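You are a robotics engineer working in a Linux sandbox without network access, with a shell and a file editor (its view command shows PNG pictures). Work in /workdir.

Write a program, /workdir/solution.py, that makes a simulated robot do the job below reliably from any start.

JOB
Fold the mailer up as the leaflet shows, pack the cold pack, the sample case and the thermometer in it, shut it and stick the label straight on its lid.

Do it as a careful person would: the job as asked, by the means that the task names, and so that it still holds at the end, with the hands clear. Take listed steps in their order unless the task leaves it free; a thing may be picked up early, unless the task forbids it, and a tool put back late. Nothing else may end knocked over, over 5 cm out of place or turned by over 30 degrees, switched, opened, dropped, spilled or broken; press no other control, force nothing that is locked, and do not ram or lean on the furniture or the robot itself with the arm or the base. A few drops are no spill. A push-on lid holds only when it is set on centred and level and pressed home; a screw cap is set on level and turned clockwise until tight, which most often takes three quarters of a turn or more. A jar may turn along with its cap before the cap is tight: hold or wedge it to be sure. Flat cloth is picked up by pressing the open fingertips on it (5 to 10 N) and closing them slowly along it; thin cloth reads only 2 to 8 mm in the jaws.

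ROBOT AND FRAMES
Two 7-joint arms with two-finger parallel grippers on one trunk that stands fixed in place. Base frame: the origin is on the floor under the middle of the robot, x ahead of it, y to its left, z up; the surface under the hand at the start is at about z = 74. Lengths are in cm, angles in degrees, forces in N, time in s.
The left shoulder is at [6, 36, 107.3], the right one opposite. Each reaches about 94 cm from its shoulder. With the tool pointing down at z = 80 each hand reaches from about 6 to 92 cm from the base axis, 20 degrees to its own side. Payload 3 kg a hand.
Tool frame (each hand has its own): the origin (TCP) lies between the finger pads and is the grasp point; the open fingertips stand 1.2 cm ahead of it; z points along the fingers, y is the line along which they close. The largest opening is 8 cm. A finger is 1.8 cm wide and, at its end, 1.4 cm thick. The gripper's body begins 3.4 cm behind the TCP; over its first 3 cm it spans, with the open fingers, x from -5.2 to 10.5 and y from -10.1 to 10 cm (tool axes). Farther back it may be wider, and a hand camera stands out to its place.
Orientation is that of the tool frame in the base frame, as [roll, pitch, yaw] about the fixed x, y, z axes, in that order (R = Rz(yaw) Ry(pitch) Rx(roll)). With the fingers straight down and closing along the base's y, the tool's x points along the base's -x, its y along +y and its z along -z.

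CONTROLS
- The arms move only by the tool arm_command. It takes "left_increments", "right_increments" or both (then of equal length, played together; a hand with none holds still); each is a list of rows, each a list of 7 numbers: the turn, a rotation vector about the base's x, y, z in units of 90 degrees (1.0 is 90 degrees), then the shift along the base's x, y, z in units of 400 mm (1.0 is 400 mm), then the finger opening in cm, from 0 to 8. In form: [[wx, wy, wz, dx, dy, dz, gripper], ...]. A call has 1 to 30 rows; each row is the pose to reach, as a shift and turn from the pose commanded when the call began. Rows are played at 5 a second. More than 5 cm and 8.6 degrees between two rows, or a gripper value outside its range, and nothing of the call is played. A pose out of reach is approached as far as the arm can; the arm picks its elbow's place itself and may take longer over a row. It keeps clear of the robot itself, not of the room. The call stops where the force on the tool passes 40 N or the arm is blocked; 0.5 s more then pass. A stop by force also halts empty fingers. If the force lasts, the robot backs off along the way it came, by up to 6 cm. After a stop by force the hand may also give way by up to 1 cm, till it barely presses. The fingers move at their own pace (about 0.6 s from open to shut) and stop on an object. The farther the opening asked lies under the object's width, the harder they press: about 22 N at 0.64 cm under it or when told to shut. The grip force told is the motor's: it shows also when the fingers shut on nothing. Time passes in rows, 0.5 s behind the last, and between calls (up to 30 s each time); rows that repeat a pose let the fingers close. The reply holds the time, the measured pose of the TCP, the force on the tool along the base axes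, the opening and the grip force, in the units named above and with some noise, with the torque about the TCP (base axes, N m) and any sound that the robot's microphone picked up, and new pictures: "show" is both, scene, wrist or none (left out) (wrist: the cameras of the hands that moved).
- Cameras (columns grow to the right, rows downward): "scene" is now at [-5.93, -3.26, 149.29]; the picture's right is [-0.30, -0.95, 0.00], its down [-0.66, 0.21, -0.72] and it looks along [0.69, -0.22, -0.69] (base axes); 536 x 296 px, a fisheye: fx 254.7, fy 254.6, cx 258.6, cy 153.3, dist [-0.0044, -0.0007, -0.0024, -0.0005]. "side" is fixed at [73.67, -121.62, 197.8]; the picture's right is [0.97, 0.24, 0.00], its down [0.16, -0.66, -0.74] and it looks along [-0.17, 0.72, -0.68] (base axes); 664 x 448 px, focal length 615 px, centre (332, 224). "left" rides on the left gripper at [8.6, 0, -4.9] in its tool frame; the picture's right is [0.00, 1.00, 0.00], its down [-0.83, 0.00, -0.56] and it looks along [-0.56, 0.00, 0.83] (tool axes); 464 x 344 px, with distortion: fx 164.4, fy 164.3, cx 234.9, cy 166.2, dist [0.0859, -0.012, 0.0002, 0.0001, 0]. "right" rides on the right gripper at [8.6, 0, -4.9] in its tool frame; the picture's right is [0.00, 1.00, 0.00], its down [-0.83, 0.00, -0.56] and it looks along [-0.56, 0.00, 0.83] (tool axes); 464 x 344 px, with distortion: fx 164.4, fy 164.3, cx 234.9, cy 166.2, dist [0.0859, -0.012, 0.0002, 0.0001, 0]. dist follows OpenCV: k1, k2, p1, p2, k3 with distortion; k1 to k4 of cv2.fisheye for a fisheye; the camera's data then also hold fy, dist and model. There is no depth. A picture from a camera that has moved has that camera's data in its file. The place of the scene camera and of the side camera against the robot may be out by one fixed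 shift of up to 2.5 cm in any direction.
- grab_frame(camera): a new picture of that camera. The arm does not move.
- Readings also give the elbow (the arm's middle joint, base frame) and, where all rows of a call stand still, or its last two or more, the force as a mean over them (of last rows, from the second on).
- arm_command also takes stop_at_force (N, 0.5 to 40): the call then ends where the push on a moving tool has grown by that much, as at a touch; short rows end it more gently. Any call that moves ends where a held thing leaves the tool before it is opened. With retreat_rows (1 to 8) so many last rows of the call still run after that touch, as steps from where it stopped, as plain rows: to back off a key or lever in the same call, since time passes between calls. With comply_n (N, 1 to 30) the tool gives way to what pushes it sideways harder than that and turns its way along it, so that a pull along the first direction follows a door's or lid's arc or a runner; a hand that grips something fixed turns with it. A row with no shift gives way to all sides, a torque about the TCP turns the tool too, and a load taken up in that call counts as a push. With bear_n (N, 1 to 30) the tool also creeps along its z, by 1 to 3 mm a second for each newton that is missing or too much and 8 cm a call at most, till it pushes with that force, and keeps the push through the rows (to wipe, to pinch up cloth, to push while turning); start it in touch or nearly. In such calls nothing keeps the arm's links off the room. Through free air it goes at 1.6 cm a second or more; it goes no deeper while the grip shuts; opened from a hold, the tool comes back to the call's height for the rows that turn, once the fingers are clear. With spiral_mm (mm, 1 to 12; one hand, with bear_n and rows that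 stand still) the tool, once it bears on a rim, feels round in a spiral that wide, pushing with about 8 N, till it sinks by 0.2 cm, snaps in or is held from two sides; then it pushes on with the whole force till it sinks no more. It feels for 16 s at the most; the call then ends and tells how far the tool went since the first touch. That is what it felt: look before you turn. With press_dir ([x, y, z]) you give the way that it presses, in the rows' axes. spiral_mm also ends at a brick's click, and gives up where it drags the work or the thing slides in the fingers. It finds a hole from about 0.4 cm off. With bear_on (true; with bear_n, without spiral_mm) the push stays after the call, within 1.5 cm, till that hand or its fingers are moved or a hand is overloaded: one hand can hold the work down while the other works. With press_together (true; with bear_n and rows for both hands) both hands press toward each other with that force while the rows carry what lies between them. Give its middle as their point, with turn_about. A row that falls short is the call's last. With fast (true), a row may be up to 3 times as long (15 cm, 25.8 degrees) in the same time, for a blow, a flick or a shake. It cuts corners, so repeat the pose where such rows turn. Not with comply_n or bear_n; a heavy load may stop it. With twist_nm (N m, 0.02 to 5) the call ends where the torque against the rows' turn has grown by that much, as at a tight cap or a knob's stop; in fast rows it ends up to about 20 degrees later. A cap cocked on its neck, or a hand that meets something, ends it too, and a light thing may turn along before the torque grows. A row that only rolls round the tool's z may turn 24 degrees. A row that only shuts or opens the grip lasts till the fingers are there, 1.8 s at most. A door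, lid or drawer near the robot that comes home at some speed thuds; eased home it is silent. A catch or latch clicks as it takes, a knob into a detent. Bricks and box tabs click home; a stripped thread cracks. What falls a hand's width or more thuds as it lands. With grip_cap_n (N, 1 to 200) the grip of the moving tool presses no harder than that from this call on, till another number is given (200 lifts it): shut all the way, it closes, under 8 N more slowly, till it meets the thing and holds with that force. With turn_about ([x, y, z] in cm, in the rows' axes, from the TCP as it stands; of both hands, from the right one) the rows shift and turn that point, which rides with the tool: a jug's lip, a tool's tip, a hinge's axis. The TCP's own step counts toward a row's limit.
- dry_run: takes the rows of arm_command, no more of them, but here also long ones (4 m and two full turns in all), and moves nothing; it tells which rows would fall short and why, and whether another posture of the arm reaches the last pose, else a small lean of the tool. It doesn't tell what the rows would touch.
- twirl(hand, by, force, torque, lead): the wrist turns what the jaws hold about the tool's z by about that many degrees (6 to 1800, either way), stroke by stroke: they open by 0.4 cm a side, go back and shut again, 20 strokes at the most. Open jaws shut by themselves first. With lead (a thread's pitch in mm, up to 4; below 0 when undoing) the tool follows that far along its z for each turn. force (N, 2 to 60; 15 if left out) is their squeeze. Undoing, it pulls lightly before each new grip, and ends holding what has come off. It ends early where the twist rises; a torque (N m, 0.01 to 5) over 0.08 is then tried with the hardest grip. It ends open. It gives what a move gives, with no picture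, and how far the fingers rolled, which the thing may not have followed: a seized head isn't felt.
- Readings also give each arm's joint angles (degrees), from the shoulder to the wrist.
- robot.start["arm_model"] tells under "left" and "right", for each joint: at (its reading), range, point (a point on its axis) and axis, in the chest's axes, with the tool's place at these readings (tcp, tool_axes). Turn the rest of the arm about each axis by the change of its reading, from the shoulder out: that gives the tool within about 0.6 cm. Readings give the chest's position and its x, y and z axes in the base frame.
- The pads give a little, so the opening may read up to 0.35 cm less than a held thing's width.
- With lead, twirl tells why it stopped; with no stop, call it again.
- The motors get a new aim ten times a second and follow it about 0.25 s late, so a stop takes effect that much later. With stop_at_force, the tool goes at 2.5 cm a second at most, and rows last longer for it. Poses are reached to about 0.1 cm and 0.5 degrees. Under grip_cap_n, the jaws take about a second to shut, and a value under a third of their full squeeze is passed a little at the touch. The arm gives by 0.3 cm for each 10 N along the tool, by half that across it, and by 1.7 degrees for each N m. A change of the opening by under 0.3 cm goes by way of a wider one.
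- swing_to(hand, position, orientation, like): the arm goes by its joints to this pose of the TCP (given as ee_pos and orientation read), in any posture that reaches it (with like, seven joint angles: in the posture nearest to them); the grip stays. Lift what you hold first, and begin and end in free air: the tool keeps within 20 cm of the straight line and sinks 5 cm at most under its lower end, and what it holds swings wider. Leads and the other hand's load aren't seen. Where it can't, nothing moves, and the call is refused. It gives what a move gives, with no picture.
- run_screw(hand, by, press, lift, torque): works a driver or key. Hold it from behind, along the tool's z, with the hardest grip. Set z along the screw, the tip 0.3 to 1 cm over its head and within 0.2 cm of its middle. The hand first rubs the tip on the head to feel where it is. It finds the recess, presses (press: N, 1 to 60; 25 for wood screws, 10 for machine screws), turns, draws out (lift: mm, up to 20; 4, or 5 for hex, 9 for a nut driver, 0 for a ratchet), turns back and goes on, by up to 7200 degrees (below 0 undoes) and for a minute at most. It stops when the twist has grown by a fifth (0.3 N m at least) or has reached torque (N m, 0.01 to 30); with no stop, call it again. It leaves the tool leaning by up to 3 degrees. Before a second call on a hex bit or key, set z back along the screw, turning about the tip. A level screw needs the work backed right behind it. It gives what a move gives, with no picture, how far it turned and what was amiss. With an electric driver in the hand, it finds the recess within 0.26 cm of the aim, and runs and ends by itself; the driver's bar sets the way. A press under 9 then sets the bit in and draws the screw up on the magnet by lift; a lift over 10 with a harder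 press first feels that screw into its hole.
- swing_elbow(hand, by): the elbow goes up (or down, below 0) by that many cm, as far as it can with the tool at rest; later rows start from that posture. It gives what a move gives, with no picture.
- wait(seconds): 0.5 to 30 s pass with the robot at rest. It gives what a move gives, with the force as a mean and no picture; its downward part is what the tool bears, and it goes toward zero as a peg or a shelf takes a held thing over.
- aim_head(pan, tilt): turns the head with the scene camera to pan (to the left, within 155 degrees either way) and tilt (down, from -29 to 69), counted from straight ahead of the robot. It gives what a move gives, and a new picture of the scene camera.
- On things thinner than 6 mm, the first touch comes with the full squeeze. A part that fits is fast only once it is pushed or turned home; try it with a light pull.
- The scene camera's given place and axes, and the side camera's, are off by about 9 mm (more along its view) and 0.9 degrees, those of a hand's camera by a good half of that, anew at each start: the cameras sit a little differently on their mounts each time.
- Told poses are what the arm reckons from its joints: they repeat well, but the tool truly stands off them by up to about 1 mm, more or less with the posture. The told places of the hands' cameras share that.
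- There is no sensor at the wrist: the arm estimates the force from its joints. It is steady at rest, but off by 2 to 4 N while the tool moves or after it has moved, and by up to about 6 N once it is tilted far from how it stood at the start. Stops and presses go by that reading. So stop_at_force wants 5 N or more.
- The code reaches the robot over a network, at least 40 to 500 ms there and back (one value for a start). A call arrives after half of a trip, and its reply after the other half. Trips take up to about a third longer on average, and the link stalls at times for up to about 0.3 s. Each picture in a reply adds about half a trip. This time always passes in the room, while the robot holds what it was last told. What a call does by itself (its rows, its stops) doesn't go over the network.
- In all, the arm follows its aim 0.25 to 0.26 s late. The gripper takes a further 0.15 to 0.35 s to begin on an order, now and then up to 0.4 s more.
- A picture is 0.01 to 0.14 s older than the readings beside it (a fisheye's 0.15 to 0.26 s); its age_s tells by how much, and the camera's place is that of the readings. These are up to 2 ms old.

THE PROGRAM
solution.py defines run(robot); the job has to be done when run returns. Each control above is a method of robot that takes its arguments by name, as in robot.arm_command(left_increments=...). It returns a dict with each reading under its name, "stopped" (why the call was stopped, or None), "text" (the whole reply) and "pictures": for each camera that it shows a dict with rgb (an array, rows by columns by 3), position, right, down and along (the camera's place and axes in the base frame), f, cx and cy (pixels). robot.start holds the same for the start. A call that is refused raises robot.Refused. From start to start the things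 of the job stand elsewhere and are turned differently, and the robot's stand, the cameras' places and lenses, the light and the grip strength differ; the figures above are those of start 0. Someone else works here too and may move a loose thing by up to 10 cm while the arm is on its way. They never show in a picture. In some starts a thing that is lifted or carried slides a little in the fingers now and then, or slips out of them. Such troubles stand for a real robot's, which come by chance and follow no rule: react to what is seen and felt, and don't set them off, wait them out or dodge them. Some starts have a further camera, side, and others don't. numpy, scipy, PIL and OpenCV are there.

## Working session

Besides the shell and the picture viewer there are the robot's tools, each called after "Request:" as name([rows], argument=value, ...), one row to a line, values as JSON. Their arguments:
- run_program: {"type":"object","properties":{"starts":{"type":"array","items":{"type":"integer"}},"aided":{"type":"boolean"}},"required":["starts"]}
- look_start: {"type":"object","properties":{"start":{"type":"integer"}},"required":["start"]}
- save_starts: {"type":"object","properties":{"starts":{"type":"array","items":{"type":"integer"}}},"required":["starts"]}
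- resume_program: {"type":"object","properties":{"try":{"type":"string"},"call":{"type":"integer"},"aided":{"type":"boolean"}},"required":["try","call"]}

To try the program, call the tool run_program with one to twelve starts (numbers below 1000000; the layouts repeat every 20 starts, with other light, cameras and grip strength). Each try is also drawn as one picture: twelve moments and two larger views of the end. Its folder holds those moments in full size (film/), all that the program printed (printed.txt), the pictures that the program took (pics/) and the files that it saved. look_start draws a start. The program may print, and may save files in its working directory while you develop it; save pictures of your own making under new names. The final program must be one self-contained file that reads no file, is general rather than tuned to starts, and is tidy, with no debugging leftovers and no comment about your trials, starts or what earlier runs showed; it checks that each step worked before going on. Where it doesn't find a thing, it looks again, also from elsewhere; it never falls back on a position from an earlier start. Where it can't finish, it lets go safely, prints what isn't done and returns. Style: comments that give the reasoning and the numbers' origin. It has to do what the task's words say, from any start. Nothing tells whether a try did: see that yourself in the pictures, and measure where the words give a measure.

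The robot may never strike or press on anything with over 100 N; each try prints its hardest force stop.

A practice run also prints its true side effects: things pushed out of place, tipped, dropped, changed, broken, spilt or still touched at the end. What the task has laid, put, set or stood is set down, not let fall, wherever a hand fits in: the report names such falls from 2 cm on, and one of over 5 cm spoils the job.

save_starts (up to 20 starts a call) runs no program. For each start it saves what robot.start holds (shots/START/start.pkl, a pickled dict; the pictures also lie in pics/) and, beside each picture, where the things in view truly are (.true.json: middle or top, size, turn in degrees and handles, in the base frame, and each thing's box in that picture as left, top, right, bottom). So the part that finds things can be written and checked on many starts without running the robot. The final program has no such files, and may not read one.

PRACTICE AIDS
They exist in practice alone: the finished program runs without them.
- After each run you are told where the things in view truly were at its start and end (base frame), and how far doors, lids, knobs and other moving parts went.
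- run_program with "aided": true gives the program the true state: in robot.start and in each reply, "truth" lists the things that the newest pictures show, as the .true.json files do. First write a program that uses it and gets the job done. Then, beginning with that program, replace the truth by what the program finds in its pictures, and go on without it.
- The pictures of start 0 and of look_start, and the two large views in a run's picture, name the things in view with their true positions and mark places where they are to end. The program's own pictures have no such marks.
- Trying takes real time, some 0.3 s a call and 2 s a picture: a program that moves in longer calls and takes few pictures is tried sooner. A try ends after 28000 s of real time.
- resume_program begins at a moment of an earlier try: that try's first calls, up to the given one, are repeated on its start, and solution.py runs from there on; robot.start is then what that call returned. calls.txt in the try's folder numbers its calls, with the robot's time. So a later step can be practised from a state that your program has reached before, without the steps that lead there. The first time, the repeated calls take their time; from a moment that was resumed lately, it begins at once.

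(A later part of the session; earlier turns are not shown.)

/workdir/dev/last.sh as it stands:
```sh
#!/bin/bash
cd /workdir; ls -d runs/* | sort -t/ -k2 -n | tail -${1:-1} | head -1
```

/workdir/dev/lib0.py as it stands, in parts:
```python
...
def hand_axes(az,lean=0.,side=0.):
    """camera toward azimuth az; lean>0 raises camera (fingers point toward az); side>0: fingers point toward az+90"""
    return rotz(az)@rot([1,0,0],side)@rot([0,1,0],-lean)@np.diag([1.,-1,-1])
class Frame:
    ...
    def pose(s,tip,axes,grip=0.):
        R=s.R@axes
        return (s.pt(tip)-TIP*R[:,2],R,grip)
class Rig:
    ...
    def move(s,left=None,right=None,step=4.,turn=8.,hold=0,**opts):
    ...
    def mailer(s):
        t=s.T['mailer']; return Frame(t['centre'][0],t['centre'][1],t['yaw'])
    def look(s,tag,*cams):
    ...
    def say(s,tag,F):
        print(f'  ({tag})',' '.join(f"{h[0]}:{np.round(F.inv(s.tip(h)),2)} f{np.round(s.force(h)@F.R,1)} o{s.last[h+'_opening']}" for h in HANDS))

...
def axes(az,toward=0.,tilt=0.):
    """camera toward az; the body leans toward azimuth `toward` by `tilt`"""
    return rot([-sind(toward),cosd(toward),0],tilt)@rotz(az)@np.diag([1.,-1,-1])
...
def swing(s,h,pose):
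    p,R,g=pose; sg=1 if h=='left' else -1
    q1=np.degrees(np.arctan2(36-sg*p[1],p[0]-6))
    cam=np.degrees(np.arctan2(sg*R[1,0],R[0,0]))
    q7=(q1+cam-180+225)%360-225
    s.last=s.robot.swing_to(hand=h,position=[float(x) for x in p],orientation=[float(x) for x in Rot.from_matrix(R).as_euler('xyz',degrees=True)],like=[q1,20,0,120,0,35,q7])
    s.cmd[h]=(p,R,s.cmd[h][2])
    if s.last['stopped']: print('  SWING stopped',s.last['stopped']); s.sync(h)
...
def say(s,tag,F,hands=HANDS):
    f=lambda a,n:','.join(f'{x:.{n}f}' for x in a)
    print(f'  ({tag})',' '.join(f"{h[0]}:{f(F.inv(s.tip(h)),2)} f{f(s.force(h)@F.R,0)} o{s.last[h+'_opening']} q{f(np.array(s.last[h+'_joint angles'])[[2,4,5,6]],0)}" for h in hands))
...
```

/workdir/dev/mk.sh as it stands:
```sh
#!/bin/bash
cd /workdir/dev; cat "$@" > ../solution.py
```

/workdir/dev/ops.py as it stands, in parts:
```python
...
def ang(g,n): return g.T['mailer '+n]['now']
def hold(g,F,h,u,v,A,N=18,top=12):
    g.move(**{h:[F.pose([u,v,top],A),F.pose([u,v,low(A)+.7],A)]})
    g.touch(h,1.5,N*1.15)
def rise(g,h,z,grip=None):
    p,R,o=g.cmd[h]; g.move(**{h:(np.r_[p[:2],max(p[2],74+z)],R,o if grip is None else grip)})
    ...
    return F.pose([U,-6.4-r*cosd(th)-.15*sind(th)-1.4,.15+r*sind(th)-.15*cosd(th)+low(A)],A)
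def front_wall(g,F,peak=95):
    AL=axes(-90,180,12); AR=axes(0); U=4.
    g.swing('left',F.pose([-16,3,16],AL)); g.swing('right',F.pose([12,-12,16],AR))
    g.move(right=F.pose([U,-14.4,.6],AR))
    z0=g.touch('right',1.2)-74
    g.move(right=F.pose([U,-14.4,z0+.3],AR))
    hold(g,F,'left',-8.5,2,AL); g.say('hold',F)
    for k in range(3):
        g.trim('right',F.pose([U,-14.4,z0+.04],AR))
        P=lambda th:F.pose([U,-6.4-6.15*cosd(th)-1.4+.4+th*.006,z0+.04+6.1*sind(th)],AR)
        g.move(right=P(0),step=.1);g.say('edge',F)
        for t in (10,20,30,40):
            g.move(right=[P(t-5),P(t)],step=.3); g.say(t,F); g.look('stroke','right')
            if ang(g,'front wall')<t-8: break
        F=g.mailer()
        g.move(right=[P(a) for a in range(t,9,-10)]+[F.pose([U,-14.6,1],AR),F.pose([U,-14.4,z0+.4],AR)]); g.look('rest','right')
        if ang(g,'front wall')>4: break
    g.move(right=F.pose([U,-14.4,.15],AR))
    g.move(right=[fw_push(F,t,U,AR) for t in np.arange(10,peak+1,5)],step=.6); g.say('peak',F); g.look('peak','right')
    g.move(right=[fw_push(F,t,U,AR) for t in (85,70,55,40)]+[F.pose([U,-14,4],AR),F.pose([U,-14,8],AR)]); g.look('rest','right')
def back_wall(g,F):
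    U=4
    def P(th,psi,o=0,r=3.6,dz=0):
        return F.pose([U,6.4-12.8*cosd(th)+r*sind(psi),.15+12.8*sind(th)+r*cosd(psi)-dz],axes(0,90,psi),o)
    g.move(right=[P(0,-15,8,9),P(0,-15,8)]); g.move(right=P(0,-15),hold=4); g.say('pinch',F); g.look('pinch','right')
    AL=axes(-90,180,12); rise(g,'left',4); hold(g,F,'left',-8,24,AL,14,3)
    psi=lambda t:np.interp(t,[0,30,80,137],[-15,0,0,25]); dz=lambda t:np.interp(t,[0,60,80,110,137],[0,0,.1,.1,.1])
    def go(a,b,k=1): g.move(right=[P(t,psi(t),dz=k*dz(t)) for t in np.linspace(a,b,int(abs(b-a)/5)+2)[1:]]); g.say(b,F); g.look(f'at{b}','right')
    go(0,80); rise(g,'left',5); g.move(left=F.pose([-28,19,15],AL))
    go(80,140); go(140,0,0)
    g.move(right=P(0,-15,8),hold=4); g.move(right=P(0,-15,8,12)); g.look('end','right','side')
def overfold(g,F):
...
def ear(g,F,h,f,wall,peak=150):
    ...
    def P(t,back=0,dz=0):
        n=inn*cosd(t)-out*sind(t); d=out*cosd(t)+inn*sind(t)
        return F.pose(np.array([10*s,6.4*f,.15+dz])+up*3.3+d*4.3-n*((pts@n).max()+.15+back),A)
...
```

Request:
run_program(starts=[14], aided=true)

```text
start 14: the program ran to its end; ended at 54 s after 40 calls; force stops 0; side effects: send box is still touched; picture: runs/025_start14/film.png
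truly, at the start (base frame, cm): mailer middle [47.9, 1.3, 74.1], turned -91.0 degrees; cold pack middle [53.4, 35.4, 74.9], turned -168.0 degrees; mailer inside top [48.3, 1.3, 74.3], turned -91.0 degrees; sample case middle [60.3, 22.5, 75.0], turned -105.0 degrees; thermometer middle [62.5, 43.3, 74.8], turned 110.0 degrees; label middle [47.3, -37.3, 81.5], turned -74.0 degrees; mailer left inner wall middle [48.4, 21.7, 74.1], turned to 0.0 degrees (shut 90.0, open 0.0); mailer right back ear middle [57.0, -11.8, 74.1], turned to 0.0 degrees (shut 90.0, open 0.0); mailer left wall top middle [48.3, 18.3, 74.1], turned to 0.0 degrees (shut 90.0, open 0.0); mailer right outer wall middle [47.5, -12.2, 74.1], turned to 0.0 degrees (shut 90.0, open 0.0); mailer right wall top middle [47.4, -15.7, 74.1], turned to 0.0 degrees (shut 90.0, open 0.0); mailer right lid wing middle [66.7, -10.7, 74.1], turned to 0.0 degrees (shut 90.0, open 0.0); mailer right inner wall middle [47.4, -19.1, 74.1], turned to 0.0 degrees (shut 90.0, open 0.0); mailer back wall middle [57.4, 1.1, 74.1], turned to -0.0 degrees (shut 90.0, open 0.0); mailer left outer wall middle [48.2, 14.8, 74.1], turned to 0.0 degrees (shut 90.0, open 0.0); mailer lid middle [66.8, 0.8, 74.1], turned to -0.0 degrees (shut 90.0, open 0.0)
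truly, at the end (base frame, cm): mailer middle [49.9, 1.0, 74.2], turned -82.0 degrees; cold pack middle [53.4, 35.4, 74.9], turned -168.0 degrees; mailer inside top [50.3, 1.1, 74.3], turned -82.0 degrees; sample case middle [60.3, 22.5, 75.0], turned -105.0 degrees; thermometer middle [62.5, 43.3, 74.8], turned 110.0 degrees; label middle [47.3, -37.3, 81.5], turned -74.0 degrees; mailer left outer wall middle [47.9, 14.4, 74.2], turned to 0.8 degrees (shut 90.0, open 0.0); mailer left wall top middle [47.4, 17.8, 74.2], turned to 0.0 degrees (shut 90.0, open 0.0); mailer left back ear middle [57.3, 15.1, 74.4], turned to 1.1 degrees (shut 90.0, open 0.0); mailer front wall middle [40.5, -0.4, 74.2], turned to 0.8 degrees (shut 90.0, open 0.0); mailer left inner wall middle [46.9, 21.2, 74.3], turned to -0.0 degrees (shut 90.0, open 0.0); mailer back wall middle [59.3, 2.4, 74.4], turned to 3.8 degrees (shut 90.0, open 0.0); mailer left front ear middle [38.7, 12.4, 74.2], turned to 1.1 degrees (shut 90.0, open 0.0); mailer right front ear middle [42.4, -13.1, 74.2], turned to 0.0 degrees (shut 90.0, open 0.0); mailer left lid wing middle [67.0, 15.2, 75.4], turned to 1.3 degrees (shut 90.0, open 0.0); mailer lid middle [68.6, 3.8, 75.3], turned to 3.4 degrees (shut 90.0, open 0.0)
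truly, parts that move: mailer left inner wall turns from 90 (shut) to 0 (open) degrees: 0 at the start, 0 to 0 on the way, -0 at the end; mailer right back ear turns from 90 (shut) to 0 (open) degrees: 0 at the start, 0 to 0 on the way, 0 at the end; mailer left wall top turns from 90 (shut) to 0 (open) degrees: 0 at the start, 0 to 0 on the way, 0 at the end; mailer right outer wall turns from 90 (shut) to 0 (open) degrees: 0 at the start, 0 to 0.1 on the way, 0.1 at the end; mailer right wall top turns from 90 (shut) to 0 (open) degrees: 0 at the start, -0.1 to 0 on the way, -0.1 at the end; mailer right lid wing turns from 90 (shut) to 0 (open) degrees: 0 at the start, 0 to 0 on the way, 0 at the end; mailer right inner wall turns from 90 (shut) to 0 (open) degrees: 0 at the start, 0 to 0 on the way, 0 at the end; mailer back wall turns from 90 (shut) to 0 (open) degrees: -0 at the start, -0 to 3.9 on the way, 3.8 at the end
```

```bash
cd /workdir; cat $(dev/last.sh)/log.txt | cut -c1-250
```

```text
  (hold) l:-8.51,2.01,0.50 f-1,-2,15 o0.0 q13,22,11,5 r:4.01,-14.43,0.35 f-1,-1,2 o0.0 q2,-5,9,-35
  (edge) l:-8.56,2.16,0.51 f-2,2,12 o0.0 q13,22,10,6 r:4.09,-13.77,0.09 f2,-4,2 o0.0 q2,-5,10,-35
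  (10) l:-8.57,2.20,0.53 f-4,1,14 o0.0 q13,22,10,6 r:4.15,-13.54,1.01 f3,-4,-2 o0.0 q2,-5,11,-36
[stroke] t=20.8 M [48.3, 1.3, 74.5] -90.0 2 FW=4.9 LBE=1.7 LFE=1.4 LLW=1.4 LOW=1.8
  (20) l:-8.53,2.24,0.56 f-4,3,13 o0.0 q13,22,10,6 r:4.19,-13.25,2.02 f3,-5,-2 o0.0 q2,-4,13,-36
[stroke] t=22.6 M [48.5, 1.3, 74.9] -90.0 4 FW=7.7 LBE=3.9 LFE=3.4 LLW=2.5 LOW=4.2
[rest] t=24.5 M [48.8, 1.3, 74.1] -88.0 0 LBE=1.3 LFE=1.3 LLW=1.3 LOW=0.6
  (edge) l:-8.52,1.85,0.52 f-3,5,13 o0.0 q13,22,10,6 r:4.02,-13.63,0.11 f-1,-3,1 o0.0 q2,-6,10,-37
  (10) l:-8.50,1.85,0.53 f-3,5,14 o0.0 q13,22,10,6 r:4.07,-13.50,1.04 f2,-3,-1 o0.0 q2,-5,11,-37
[stroke] t=31.1 M [48.8, 1.2, 74.5] -88.0 2 FW=4.9 LBE=1.8 LFE=1.4 LLW=1.5 LOW=1.9
  (20) l:-8.48,1.88,0.55 f-3,6,15 o0.0 q13,22,10,6 r:4.14,-13.25,2.03 f3,-5,-2 o0.0 q3,-5,13,-38
[stroke] t=32.9 M [49.0, 1.2, 74.9] -87.0 4 FW=8.1 LBE=4.1 LFE=3.6 LLW=2.6 LOW=4.4
[rest] t=34.7 M [49.4, 1.1, 74.1] -85.0 0 BW=2.4 FW=0.6 LBE=1.1 LFE=1.2 LLW=1.3 LOW=0.8
  (edge) l:-8.46,1.78,0.51 f-0,3,14 o0.0 q13,22,10,6 r:3.99,-13.56,0.12 f0,-1,0 o0.0 q2,-7,10,-40
  (10) l:-8.46,1.78,0.53 f-1,3,15 o0.0 q13,22,10,6 r:4.00,-13.47,1.13 f-2,-2,-2 o0.0 q3,-7,11,-40
[stroke] t=42.3 M [49.4, 1.1, 74.5] -85.0 2 BW=1.5 FW=4.3 LBE=1.9 LFE=1.6 LLW=1.3 LOW=2.1
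  (20) l:-8.43,1.80,0.58 f-1,4,14 o0.0 q13,22,10,6 r:4.08,-13.22,2.10 f1,-4,-1 o0.0 q4,-6,13,-41
[stroke] t=44.1 M [49.5, 1.1, 75.0] -84.0 5 BW=0.8 FW=7.2 LBE=4.6 LFE=4.1 LLW=1.3 LOW=4.9
[rest] t=46.0 M [49.9, 1.0, 74.2] -82.0 0 BW=3.9 FW=0.8 LBE=1.1 LFE=1.1 LLW=1.3 LOW=0.8
  (peak) l:-8.45,1.72,0.54 f0,4,14 o0.0 q13,22,10,6 r:3.98,-7.49,5.21 f-1,-1,0 o0.0 q6,-6,21,-50
[peak] t=51.5 M [49.9, 1.0, 74.2] -82.0 0 BW=3.9 FW=0.8 LBE=1.1 LFE=1.1 LOW=0.8
[rest] t=53.8 M [49.9, 1.0, 74.2] -82.0 0 BW=3.8 FW=0.8 LBE=1.1 LFE=1.1 LLW=1.3 LOW=0.8 L=3.4
```

```bash
cd /workdir/dev
python3 - <<'E'
s=open('ops.py').read()
s=s.replace("def front_wall(g,F,peak=95):\n    AL=axes(-90,180,12); AR=axes(0); U=4.","def front_wall(g,F,peak=80):\n    AL=hand_axes(180,-28,14); AR=axes(0); U=2.4")
s=s.replace("hold(g,F,'left',-8.5,2,AL)","hold(g,F,'left',-2.8,1.5,AL,20)")
s=s.replace("<t-8: break","<t/3: break").replace("for t in (85,70,55,40)]","for t in (70,55,40,25)]")
s=s.replace("g.move(right=[P(0,-15,8,9),P(0,-15,8)]); g.move(right=P(0,-15),hold=4)","g.move(right=[F.pose([U,-9.5,8],axes(0,90,-15),8),F.pose([U,-8.5,3.6],axes(0,90,-15),8)]); g.move(right=P(0,-15),hold=4)")
s=s.replace("AL=axes(-90,180,12); rise(g,'left',4); hold(g,F,'left',-8,24,AL,14,3)","AL=hand_axes(180,-25,10); rise(g,'left',4); hold(g,F,'left',-4,17,AL,16,3)")
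s=s.replace("    g.move(right=P(0,-15,8),hold=4); g.move(right=P(0,-15,8,12)); g.look('end','right','side')","    g.move(right=[P(0,a,dz=.15) for a in (-10,-5,0,5,10,15,20,15,10,5,0,-5,-10)]); g.say('held',F); g.look('end','right','side')")
open('ops.py','w').write(s)
E
cat > e10.py <<'E'
def run(robot):
    g=Rig(robot)
    front_wall(g,g.mailer())
    if ang(g,'front wall')<20: return
    back_wall(g,g.mailer()); F=g.mailer()
    g.swing('left',F.pose([-20,-5,15],axes(225,225,10)))
    ear(g,g.mailer(),'left',-1,80)
    ear(g,g.mailer(),'left',1,66)
    g.look('end','side')
E
./mk.sh lib0.py ops.py e10.py
```

```text
(no output)
```

Request:
run_program(starts=[14], aided=true)

```text
start 14: the program ran to its end; ended at 95 s after 58 calls; force stops 1, the hardest at 40 N; side effects: send box front is still touched; picture: runs/026_start14/film.png
truly, at the start (base frame, cm): mailer middle [47.9, 1.3, 74.1], turned -91.0 degrees; cold pack middle [53.4, 35.4, 74.9], turned -168.0 degrees; mailer inside top [48.3, 1.3, 74.3], turned -91.0 degrees; sample case middle [60.3, 22.5, 75.0], turned -105.0 degrees; thermometer middle [62.5, 43.3, 74.8], turned 110.0 degrees; label middle [47.3, -37.3, 81.5], turned -74.0 degrees; mailer left inner wall middle [48.4, 21.7, 74.1], turned to 0.0 degrees (shut 90.0, open 0.0); mailer right back ear middle [57.0, -11.8, 74.1], turned to 0.0 degrees (shut 90.0, open 0.0); mailer left wall top middle [48.3, 18.3, 74.1], turned to 0.0 degrees (shut 90.0, open 0.0); mailer right outer wall middle [47.5, -12.2, 74.1], turned to 0.0 degrees (shut 90.0, open 0.0); mailer right wall top middle [47.4, -15.7, 74.1], turned to 0.0 degrees (shut 90.0, open 0.0); mailer right lid wing middle [66.7, -10.7, 74.1],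 turned to 0.0 degrees (shut 90.0, open 0.0); mailer right inner wall middle [47.4, -19.1, 74.1], turned to 0.0 degrees (shut 90.0, open 0.0); mailer back wall middle [57.4, 1.1, 74.1], turned to -0.0 degrees (shut 90.0, open 0.0); mailer left outer wall middle [48.2, 14.8, 74.1], turned to 0.0 degrees (shut 90.0, open 0.0); mailer lid middle [66.8, 0.8, 74.1], turned to -0.0 degrees (shut 90.0, open 0.0)
truly, at the end (base frame, cm): mailer middle [48.3, 0.7, 74.2], turned -90.0 degrees; cold pack middle [53.4, 35.4, 74.9], turned -168.0 degrees; mailer inside top [48.7, 0.7, 74.3], turned -90.0 degrees; sample case middle [64.4, 22.6, 75.0], turned -92.0 degrees; thermometer middle [62.5, 43.3, 74.8], turned 110.0 degrees; label middle [47.3, -37.3, 81.5], turned -74.0 degrees; mailer front wall middle [41.4, 0.7, 77.3], turned to 80.0 degrees (shut 90.0, open 0.0); mailer left lid wing middle [60.3, 12.2, 85.6], turned to -0.7 degrees (shut 90.0, open 0.0); mailer left back ear middle [53.6, 11.8, 78.0], turned to 67.7 degrees (shut 90.0, open 0.0); mailer right front ear middle [41.4, -12.1, 77.2], turned to 0.0 degrees (shut 90.0, open 0.0); mailer left front ear middle [44.0, 11.8, 77.6], turned to 68.3 degrees (shut 90.0, open 0.0); mailer left outer wall middle [48.3, 14.2, 74.2], turned to 0.3 degrees (shut 90.0, open 0.0); mailer left wall top middle [48.3, 17.7, 74.2], turned to -0.1 degrees (shut 90.0, open 0.0); mailer right outer wall middle [48.3, -12.8, 74.2], turned to 0.2 degrees (shut 90.0, open 0.0); mailer left inner wall middle [48.3, 21.1, 74.2], turned to -0.0 degrees (shut 90.0, open 0.0); mailer back wall middle [56.1, 0.7, 77.0], turned to 64.6 degrees (shut 90.0, open 0.0)
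truly, parts that move: mailer left inner wall turns from 90 (shut) to 0 (open) degrees: 0 at the start, 0 to 0 on the way, -0 at the end; mailer right back ear turns from 90 (shut) to 0 (open) degrees: 0 at the start, 0 to 0.1 on the way, 0 at the end; mailer left wall top turns from 90 (shut) to 0 (open) degrees: 0 at the start, -0.1 to 0 on the way, -0.1 at the end; mailer right outer wall turns from 90 (shut) to 0 (open) degrees: 0 at the start, -2.2 to 0.3 on the way, 0.2 at the end; mailer right wall top turns from 90 (shut) to 0 (open) degrees: 0 at the start, 0 to 0 on the way, -0 at the end; mailer right lid wing turns from 90 (shut) to 0 (open) degrees: 0 at the start, 0 to 0.1 on the way, 0.1 at the end; mailer right inner wall turns from 90 (shut) to 0 (open) degrees: 0 at the start, 0 to 0 on the way, -0 at the end; mailer back wall turns from 90 (shut) to 0 (open) degrees: -0 at the start, -0 to 137.5 on the way, 64.6 at the end
```

```bash
cd /workdir; cat $(dev/last.sh)/log.txt | cut -c1-250
```

```text
  (hold) l:-2.79,1.50,0.79 f-1,-3,15 o0.0 q29,34,24,-95 r:2.34,-14.41,0.36 f-0,-1,1 o0.0 q1,-5,11,-33
  (edge) l:-2.80,1.65,0.82 f-2,1,13 o0.0 q29,34,24,-95 r:2.46,-13.79,0.12 f1,-7,-0 o0.0 q2,-5,11,-34
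  (10) l:-2.82,1.73,0.80 f-2,2,14 o0.0 q29,34,24,-95 r:2.52,-13.61,1.05 f1,-5,-2 o0.0 q2,-4,12,-35
[stroke] t=23.8 M [48.2, 1.3, 74.1] -91.0 0 FW=8.5
  (20) l:-2.83,1.83,0.88 f-1,2,14 o0.0 q29,34,24,-95 r:2.55,-13.34,2.03 f2,-6,-3 o0.0 q3,-4,14,-35
[stroke] t=25.6 M [48.3, 1.3, 74.3] -91.0 1 BW=1.1 FW=13.9
  (30) l:-2.87,1.90,0.91 f-1,5,13 o0.0 q29,34,24,-95 r:2.57,-12.89,3.01 f4,-7,-1 o0.0 q3,-4,15,-36
[stroke] t=27.5 M [48.4, 1.3, 74.3] -90.0 1 BW=0.9 FW=23.4
  (40) l:-2.86,1.92,0.84 f-2,5,12 o0.0 q29,34,24,-95 r:2.55,-12.20,3.90 f2,-8,0 o0.0 q4,-4,17,-37
[stroke] t=29.3 M [48.4, 1.3, 74.1] -90.0 0 FW=35.7
[rest] t=31.5 M [48.5, 1.3, 74.1] -90.0 0 FW=10.6
  (peak) l:-2.82,1.39,0.83 f-2,6,12 o0.0 q29,34,24,-95 r:2.37,-9.21,5.22 f-0,-5,4 o0.0 q4,-4,20,-41
[peak] t=36.5 M [48.6, 1.3, 74.1] -89.0 0 FW=75.2
[rest] t=38.8 M [48.5, 1.3, 74.1] -89.0 0 FW=33.2
  (pinch) l:-2.80,1.30,0.83 f-3,4,14 o0.0 q29,34,24,-95 r:4.01,-7.31,3.74 f-2,1,2 o0.26 q-19,-41,4,-7
[pinch] t=42.3 M [48.7, 1.3, 74.1] -89.0 0 FW=73.4
  (80) l:-4.10,17.29,0.77 f-1,3,9 o0.0 q19,21,37,-86 r:3.99,4.03,16.40 f2,-4,3 o0.26 q12,-4,43,-53
[at80] t=53.8 M [53.8, 1.4, 80.4] -88.0 77 BW=76.3 FW=15.9
  (140) l:-27.93,19.00,14.98 f-2,0,-0 o0.0 q17,20,58,-100 r:4.07,17.91,12.11 f0,2,12 o0.26 q12,2,89,-64
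[at140] t=60.6 M [59.9, 1.4, 78.5] -89.0 139 BW=137.5 FW=-23.0 L=1.7 ROW=-2.2
  (0) l:-27.92,19.02,14.97 f-2,1,0 o0.0 q17,20,58,-100 r:3.94,-7.24,3.78 f-0,-1,6 o0.26 q-15,-46,6,-4
[at0] t=67.5 M [48.8, 1.3, 74.1] -89.0 0 BW=56.4 FW=73.7
  (held) l:-27.92,19.01,14.96 f-1,2,1 o0.0 q17,20,58,-100 r:3.92,-6.91,3.85 f-1,1,9 o0.26 q-1,-35,10,-16
[end] t=71.2 M [48.8, 1.3, 74.1] -89.0 0 BW=56.4 FW=79.1
  (ear) l:-7.71,-3.11,4.02 f-22,11,-2 o0.0 q13,-14,2,-2 r:4.38,-7.47,3.86 f16,-9,12 o0.26 q-2,-37,8,-17
[peak] t=81.6 M [48.4, 1.0, 74.1] -88.0 0 BW=56.6 FW=78.3 LFE=131.3
[rest] t=84.9 M [48.6, 1.3, 74.1] -89.0 0 BW=56.7 FW=79.3 LFE=68.7
   RESYNC left 1.24 None
   RESYNC left 10.24 stopped in row 4 (left hand): the force on the tool passed its limit at 40 N (the readings are from after the stop); the commanded pose is now the measured one
  (ear) l:-15.17,10.95,3.10 f-9,4,6 o1.25 q29,23,-10,-55 r:4.56,-7.53,3.89 f6,-3,5 o0.26 q0,-34,11,-17
[peak] t=89.9 M [48.3, 0.5, 74.2] -91.0 0 FW=80.7 LBE=1.2 LFE=68.6 LLW=-0.6
[rest] t=94.0 M [48.3, 0.7, 74.2] -90.0 0 BW=64.6 FW=80.0 LBE=67.7 LFE=68.3 LLW=-0.7
[end] t=94.0 M [48.3, 0.7, 74.2] -90.0 0 BW=64.6 FW=80.0 LBE=67.7 LFE=68.3 LLW=-0.7
```

```bash
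cd /workdir; ls; ls dev; ls runs | tail -5
```

```text
dev
pics
runs
shots
solution.py
start0
arm.py
cam.py
e1.py
e10.py
e2.py
e3.py
e4.py
e5.py
e6.py
e7.py
e8.py
e9.py
last.sh
lib0.py
mk.sh
model.py
mont.py
ops.py
022_start18
023_start14
024_start14
025_start14
026_start14
```

```bash
cd /workdir/dev; cat lib0.py; echo -----------; cat ops.py; echo ----------; cat e10.py; cat mk.sh last.sh
```

```text
import numpy as np, cv2
from scipy.spatial.transform import Rotation as Rot

def print(*a):
    with open('log.txt','a') as f: f.write(' '.join(map(str,a))+'\n')
HANDS=('left','right')
TIP=1.2
def rot(axis,deg):
    a=np.array(axis,float); return Rot.from_rotvec(a/np.linalg.norm(a)*np.radians(deg)).as_matrix()
def rotz(d): return rot([0,0,1],d)
def sind(a): return np.sin(np.radians(a))
def cosd(a): return np.cos(np.radians(a))
def hand_axes(az,lean=0.,side=0.):
    """camera toward azimuth az; lean>0 raises camera (fingers point toward az); side>0: fingers point toward az+90"""
    return rotz(az)@rot([1,0,0],side)@rot([0,1,0],-lean)@np.diag([1.,-1,-1])
class Frame:
    def __init__(s,x,y,yaw,z=74.0):
        s.o=np.array([x,y,z],float); s.yaw=yaw; s.R=rotz(yaw)
    def pt(s,p): return s.o+np.asarray(p,float)@s.R.T
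    def inv(s,p): return (np.asarray(p,float)-s.o)@s.R
    def pose(s,tip,axes,grip=0.):
        R=s.R@axes
        return (s.pt(tip)-TIP*R[:,2],R,grip)
class Rig:
    def __init__(s,robot):
        s.robot=robot; s.last=robot.start; s.cmd={}; s.T={}
        for h in HANDS: s.sync(h,s.last[h+'_opening'] if s.last[h+'_grip_force']<3 else 0)
        s.note(robot.start)
    def note(s,r):
        s.new={t['name']:t for t in (r.get('truth') or [])}
        s.T.update(s.new)
    def meas(s,h):
        return np.array(s.last[h+'_ee_pos'],float),Rot.from_euler('xyz',s.last[h+'_orientation'],degrees=True).as_matrix()
    def tip(s,h):
        p,R=s.meas(h); return p+TIP*R[:,2]
    def force(s,h): return np.array(s.last[h+'_contact_force'],float)
    def sync(s,h,g=None):
        p,R=s.meas(h); s.cmd[h]=(p,R,float(np.clip(s.cmd[h][2] if g is None else g,0,8)))
    def move(s,left=None,right=None,step=4.,turn=8.,hold=0,**opts):
        ways={h:(w if isinstance(w,list) else [w]) for h,w in zip(HANDS,(left,right)) if w is not None}
        n=max(len(w) for w in ways.values())
        ways={h:[s.cmd[h]]+w+[w[-1]]*(n-len(w)) for h,w in ways.items()}
        rows={h:[] for h in ways}
        for i in range(n):
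            d={h:(w[i+1][0]-w[i][0],Rot.from_matrix(w[i+1][1]@w[i][1].T).as_rotvec()) for h,w in ways.items()}
            m=max(1,int(np.ceil(max(max(np.linalg.norm(a)/step,np.degrees(np.linalg.norm(b))/turn) for a,b in d.values())-1e-6)))
            for h,w in ways.items():
                for k in range(1,m+1):
                    rows[h].append((w[i][0]+d[h][0]*k/m,Rot.from_rotvec(d[h][1]*k/m).as_matrix()@w[i][1],w[i+1][2]))
        for h in rows: rows[h]+= [rows[h][-1]]*hold
        N=len(next(iter(rows.values())))
        for a in range(0,N,30):
            args={}
            for h in rows:
                p0,R0,_=s.cmd[h]
                args[h+'_increments']=[[*(Rot.from_matrix(R@R0.T).as_rotvec(degrees=True)/90),*((p-p0)/40),float(g)] for p,R,g in rows[h][a:a+30]]
            s.last=s.robot.arm_command(**args,**opts)
            for h in rows: s.cmd[h]=rows[h][a:a+30][-1]
            extra=[l for l in s.last['text'].split('\n') if not l.startswith(('clock','left_','right_','chest','head pan','left joints allow','right joints allow','stops so far','stopped in'))]
            if extra: print('   TEXT',extra)
            for h in rows:
                e=np.linalg.norm(s.meas(h)[0]-s.cmd[h][0])
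                if (s.last['stopped'] or e>1.0) and 'as was asked' not in str(s.last['stopped']):
                    print('   RESYNC',h,round(e,2),str(s.last['stopped'])[:260]); s.sync(h)
            if s.last['stopped']:
                for h in HANDS: s.sync(h)
                break
        return s.last
    def mailer(s):
        t=s.T['mailer']; return Frame(t['centre'][0],t['centre'][1],t['yaw'])
    def look(s,tag,*cams):
        seen={}
        for c in cams or ('side',):
            r=s.robot.grab_frame(camera=c); s.note(r); seen.update(s.new)
            s.k=getattr(s,'k',0)+1
            cv2.imwrite(f'v{s.k:02d}_{tag}_{c}.png',r['pictures'][c]['rgb'][:,:,::-1])
        m=seen.get('mailer',{})
        ang=' '.join(''.join(w[0] for w in n.split()[1:]).upper()+f"={t['now']:.1f}" for n,t in sorted(seen.items()) if abs(t.get('now',0))>.5)
        print(f"[{tag}] t={s.last['clock']} M",m.get('centre'),m.get('yaw'),m.get('tilt'),ang)
    def say(s,tag,F):
        print(f'  ({tag})',' '.join(f"{h[0]}:{np.round(F.inv(s.tip(h)),2)} f{np.round(s.force(h)@F.R,1)} o{s.last[h+'_opening']}" for h in HANDS))

    def touch(s,h,depth,press=0.):
        p,R,g=s.cmd[h]
        s.move(**{h:(p-[0,0,depth],R,g)},stop_at_force=5,step=.08)
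        z=s.tip(h)[2]
        if press:
            p,R,g=s.cmd[h]; s.move(**{h:(p-[0,0,press*.03],R,g)},step=.15)
        return z

    def trim(s,h,pose,n=2,step=.15):
        s.move(**{h:pose},step=step)
        for k in range(n):
            e=pose[0]-s.meas(h)[0]
            if abs(e[2])<.025 and np.linalg.norm(e)<.07: break
            p,R,g=s.cmd[h]; s.move(**{h:(p+e,R,g)},step=step)
def low(A):
    return .875*abs(A[2,0])+1.4*abs(A[2,1])
def axes(az,toward=0.,tilt=0.):
    """camera toward az; the body leans toward azimuth `toward` by `tilt`"""
    return rot([-sind(toward),cosd(toward),0],tilt)@rotz(az)@np.diag([1.,-1,-1])
def E(a): return np.array([cosd(a),sind(a)])
def swing(s,h,pose):
    p,R,g=pose; sg=1 if h=='left' else -1
    q1=np.degrees(np.arctan2(36-sg*p[1],p[0]-6))
    cam=np.degrees(np.arctan2(sg*R[1,0],R[0,0]))
    q7=(q1+cam-180+225)%360-225
    s.last=s.robot.swing_to(hand=h,position=[float(x) for x in p],orientation=[float(x) for x in Rot.from_matrix(R).as_euler('xyz',degrees=True)],like=[q1,20,0,120,0,35,q7])
    s.cmd[h]=(p,R,s.cmd[h][2])
    if s.last['stopped']: print('  SWING stopped',s.last['stopped']); s.sync(h)
Rig.swing=swing
def say(s,tag,F,hands=HANDS):
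    f=lambda a,n:','.join(f'{x:.{n}f}' for x in a)
    print(f'  ({tag})',' '.join(f"{h[0]}:{f(F.inv(s.tip(h)),2)} f{f(s.force(h)@F.R,0)} o{s.last[h+'_opening']} q{f(np.array(s.last[h+'_joint angles'])[[2,4,5,6]],0)}" for h in hands))
Rig.say=say
-----------
OTHER={'left':'right','right':'left'}
def ang(g,n): return g.T['mailer '+n]['now']
def hold(g,F,h,u,v,A,N=18,top=12):
    g.move(**{h:[F.pose([u,v,top],A),F.pose([u,v,low(A)+.7],A)]})
    g.touch(h,1.5,N*1.15)
def rise(g,h,z,grip=None):
    p,R,o=g.cmd[h]; g.move(**{h:(np.r_[p[:2],max(p[2],74+z)],R,o if grip is None else grip)})
def fw_push(F,th,U,A,h=1.1):
    r=6.15-h
    if th<=90:
        return F.pose([U,-6.4-6.15*cosd(th)-.15*sind(th)-1.4,max(.15+6.15*sind(th)-.15*cosd(th)-h,.12)+low(A)],A)
    return F.pose([U,-6.4-r*cosd(th)-.15*sind(th)-1.4,.15+r*sind(th)-.15*cosd(th)+low(A)],A)
def front_wall(g,F,peak=80):
    AL=hand_axes(180,-28,14); AR=axes(0); U=2.4
    g.swing('left',F.pose([-16,3,16],AL)); g.swing('right',F.pose([12,-12,16],AR))
    g.move(right=F.pose([U,-14.4,.6],AR))
    z0=g.touch('right',1.2)-74
    g.move(right=F.pose([U,-14.4,z0+.3],AR))
    hold(g,F,'left',-2.8,1.5,AL,20); g.say('hold',F)
    for k in range(3):
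        g.trim('right',F.pose([U,-14.4,z0+.04],AR))
        P=lambda th:F.pose([U,-6.4-6.15*cosd(th)-1.4+.4+th*.006,z0+.04+6.1*sind(th)],AR)
        g.move(right=P(0),step=.1);g.say('edge',F)
        for t in (10,20,30,40):
            g.move(right=[P(t-5),P(t)],step=.3); g.say(t,F); g.look('stroke','right')
            if ang(g,'front wall')<t/3: break
        F=g.mailer()
        g.move(right=[P(a) for a in range(t,9,-10)]+[F.pose([U,-14.6,1],AR),F.pose([U,-14.4,z0+.4],AR)]); g.look('rest','right')
        if ang(g,'front wall')>4: break
    g.move(right=F.pose([U,-14.4,.15],AR))
    g.move(right=[fw_push(F,t,U,AR) for t in np.arange(10,peak+1,5)],step=.6); g.say('peak',F); g.look('peak','right')
    g.move(right=[fw_push(F,t,U,AR) for t in (70,55,40,25)]+[F.pose([U,-14,4],AR),F.pose([U,-14,8],AR)]); g.look('rest','right')
def back_wall(g,F):
    U=4
    def P(th,psi,o=0,r=3.6,dz=0):
        return F.pose([U,6.4-12.8*cosd(th)+r*sind(psi),.15+12.8*sind(th)+r*cosd(psi)-dz],axes(0,90,psi),o)
    g.move(right=[F.pose([U,-9.5,8],axes(0,90,-15),8),F.pose([U,-8.5,3.6],axes(0,90,-15),8)]); g.move(right=P(0,-15),hold=4); g.say('pinch',F); g.look('pinch','right')
    AL=hand_axes(180,-25,10); rise(g,'left',4); hold(g,F,'left',-4,17,AL,16,3)
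    psi=lambda t:np.interp(t,[0,30,80,137],[-15,0,0,25]); dz=lambda t:np.interp(t,[0,60,80,110,137],[0,0,.1,.1,.1])
    def go(a,b,k=1): g.move(right=[P(t,psi(t),dz=k*dz(t)) for t in np.linspace(a,b,int(abs(b-a)/5)+2)[1:]]); g.say(b,F); g.look(f'at{b}','right')
    go(0,80); rise(g,'left',5); g.move(left=F.pose([-28,19,15],AL))
    go(80,140); go(140,0,0)
    g.move(right=[P(0,a,dz=.15) for a in (-10,-5,0,5,10,15,20,15,10,5,0,-5,-10)]); g.say('held',F); g.look('end','right','side')
def overfold(g,F):
    AL=axes(-90,180,15); AR=axes(0,0,10); U=5.5
    g.move(right=[F.pose([U,-14.6,10],AR),F.pose([U,-14.6,.6],AR)])
    hold(g,F,'left',-6,2.5,AL); g.say('hold',F)
    g.move(right=[fw_push(F,t,U,AR) for t in np.arange(15,146,5)],step=.6); g.say('peak',F); g.look('peak','right'); F=g.mailer()
    g.move(right=[fw_push(F,t,U,AR) for t in np.arange(135,54,-10)]); rise(g,'right',13); rise(g,'left',13); g.look('rest','right')
def grip_front(g,F,h,th=90):
    s=1 if h=='right' else -1
    A=rot([1,0,0],90-th)@axes(90-90*s,90-90*s,12)
    P=lambda r,o:F.pose([6.5*s,-6.4-r*cosd(th),.15+r*sind(th)],A,o)
    g.move(**{h:[P(12,5),P(4,5)]}); g.move(**{h:P(4,0)},hold=3); g.move(**{h:P(3.8,0)},step=.1)
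def ear(g,F,h,f,wall,peak=150):
    s=1 if h=='right' else -1    # f=+1 back ear
    A=axes(90-135*s,90-135*s,25 if f>0 else 10)
    up=np.array([0,f*cosd(wall),sind(wall)]); inn=np.array([0,-f*sind(wall),cosd(wall)]); out=np.array([s,0,0.])
    pts=np.array([(x,y,-z) for x in(-.875,.875) for y in(-1.4,1.4) for z in(0,1.9)])@A.T
    def P(t,back=0,dz=0):
        n=inn*cosd(t)-out*sind(t); d=out*cosd(t)+inn*sind(t)
        return F.pose(np.array([10*s,6.4*f,.15+dz])+up*3.3+d*4.3-n*((pts@n).max()+.15+back),A)
    g.move(**{h:[P(0,.7,7),P(0,.7)]} if f<0 else {h:[F.pose([21*s,0,12],A),F.pose([21*s,11,4],A),P(0,.7)]})
    g.move(**{h:[P(t) for t in np.arange(0,peak+1,10)]},step=.8); g.say('ear',F); g.look('peak',h)
    g.move(**{h:[P(t) for t in np.arange(peak-10,59,-15)]}); rise(g,h,12); g.look('rest',h)
----------
def run(robot):
    g=Rig(robot)
    front_wall(g,g.mailer())
    if ang(g,'front wall')<20: return
    back_wall(g,g.mailer()); F=g.mailer()
    g.swing('left',F.pose([-20,-5,15],axes(225,225,10)))
    ear(g,g.mailer(),'left',-1,80)
    ear(g,g.mailer(),'left',1,66)
    g.look('end','side')
#!/bin/bash
cd /workdir/dev; cat "$@" > ../solution.py
#!/bin/bash
cd /workdir; ls -d runs/* | sort -t/ -k2 -n | tail -${1:-1} | head -1
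```

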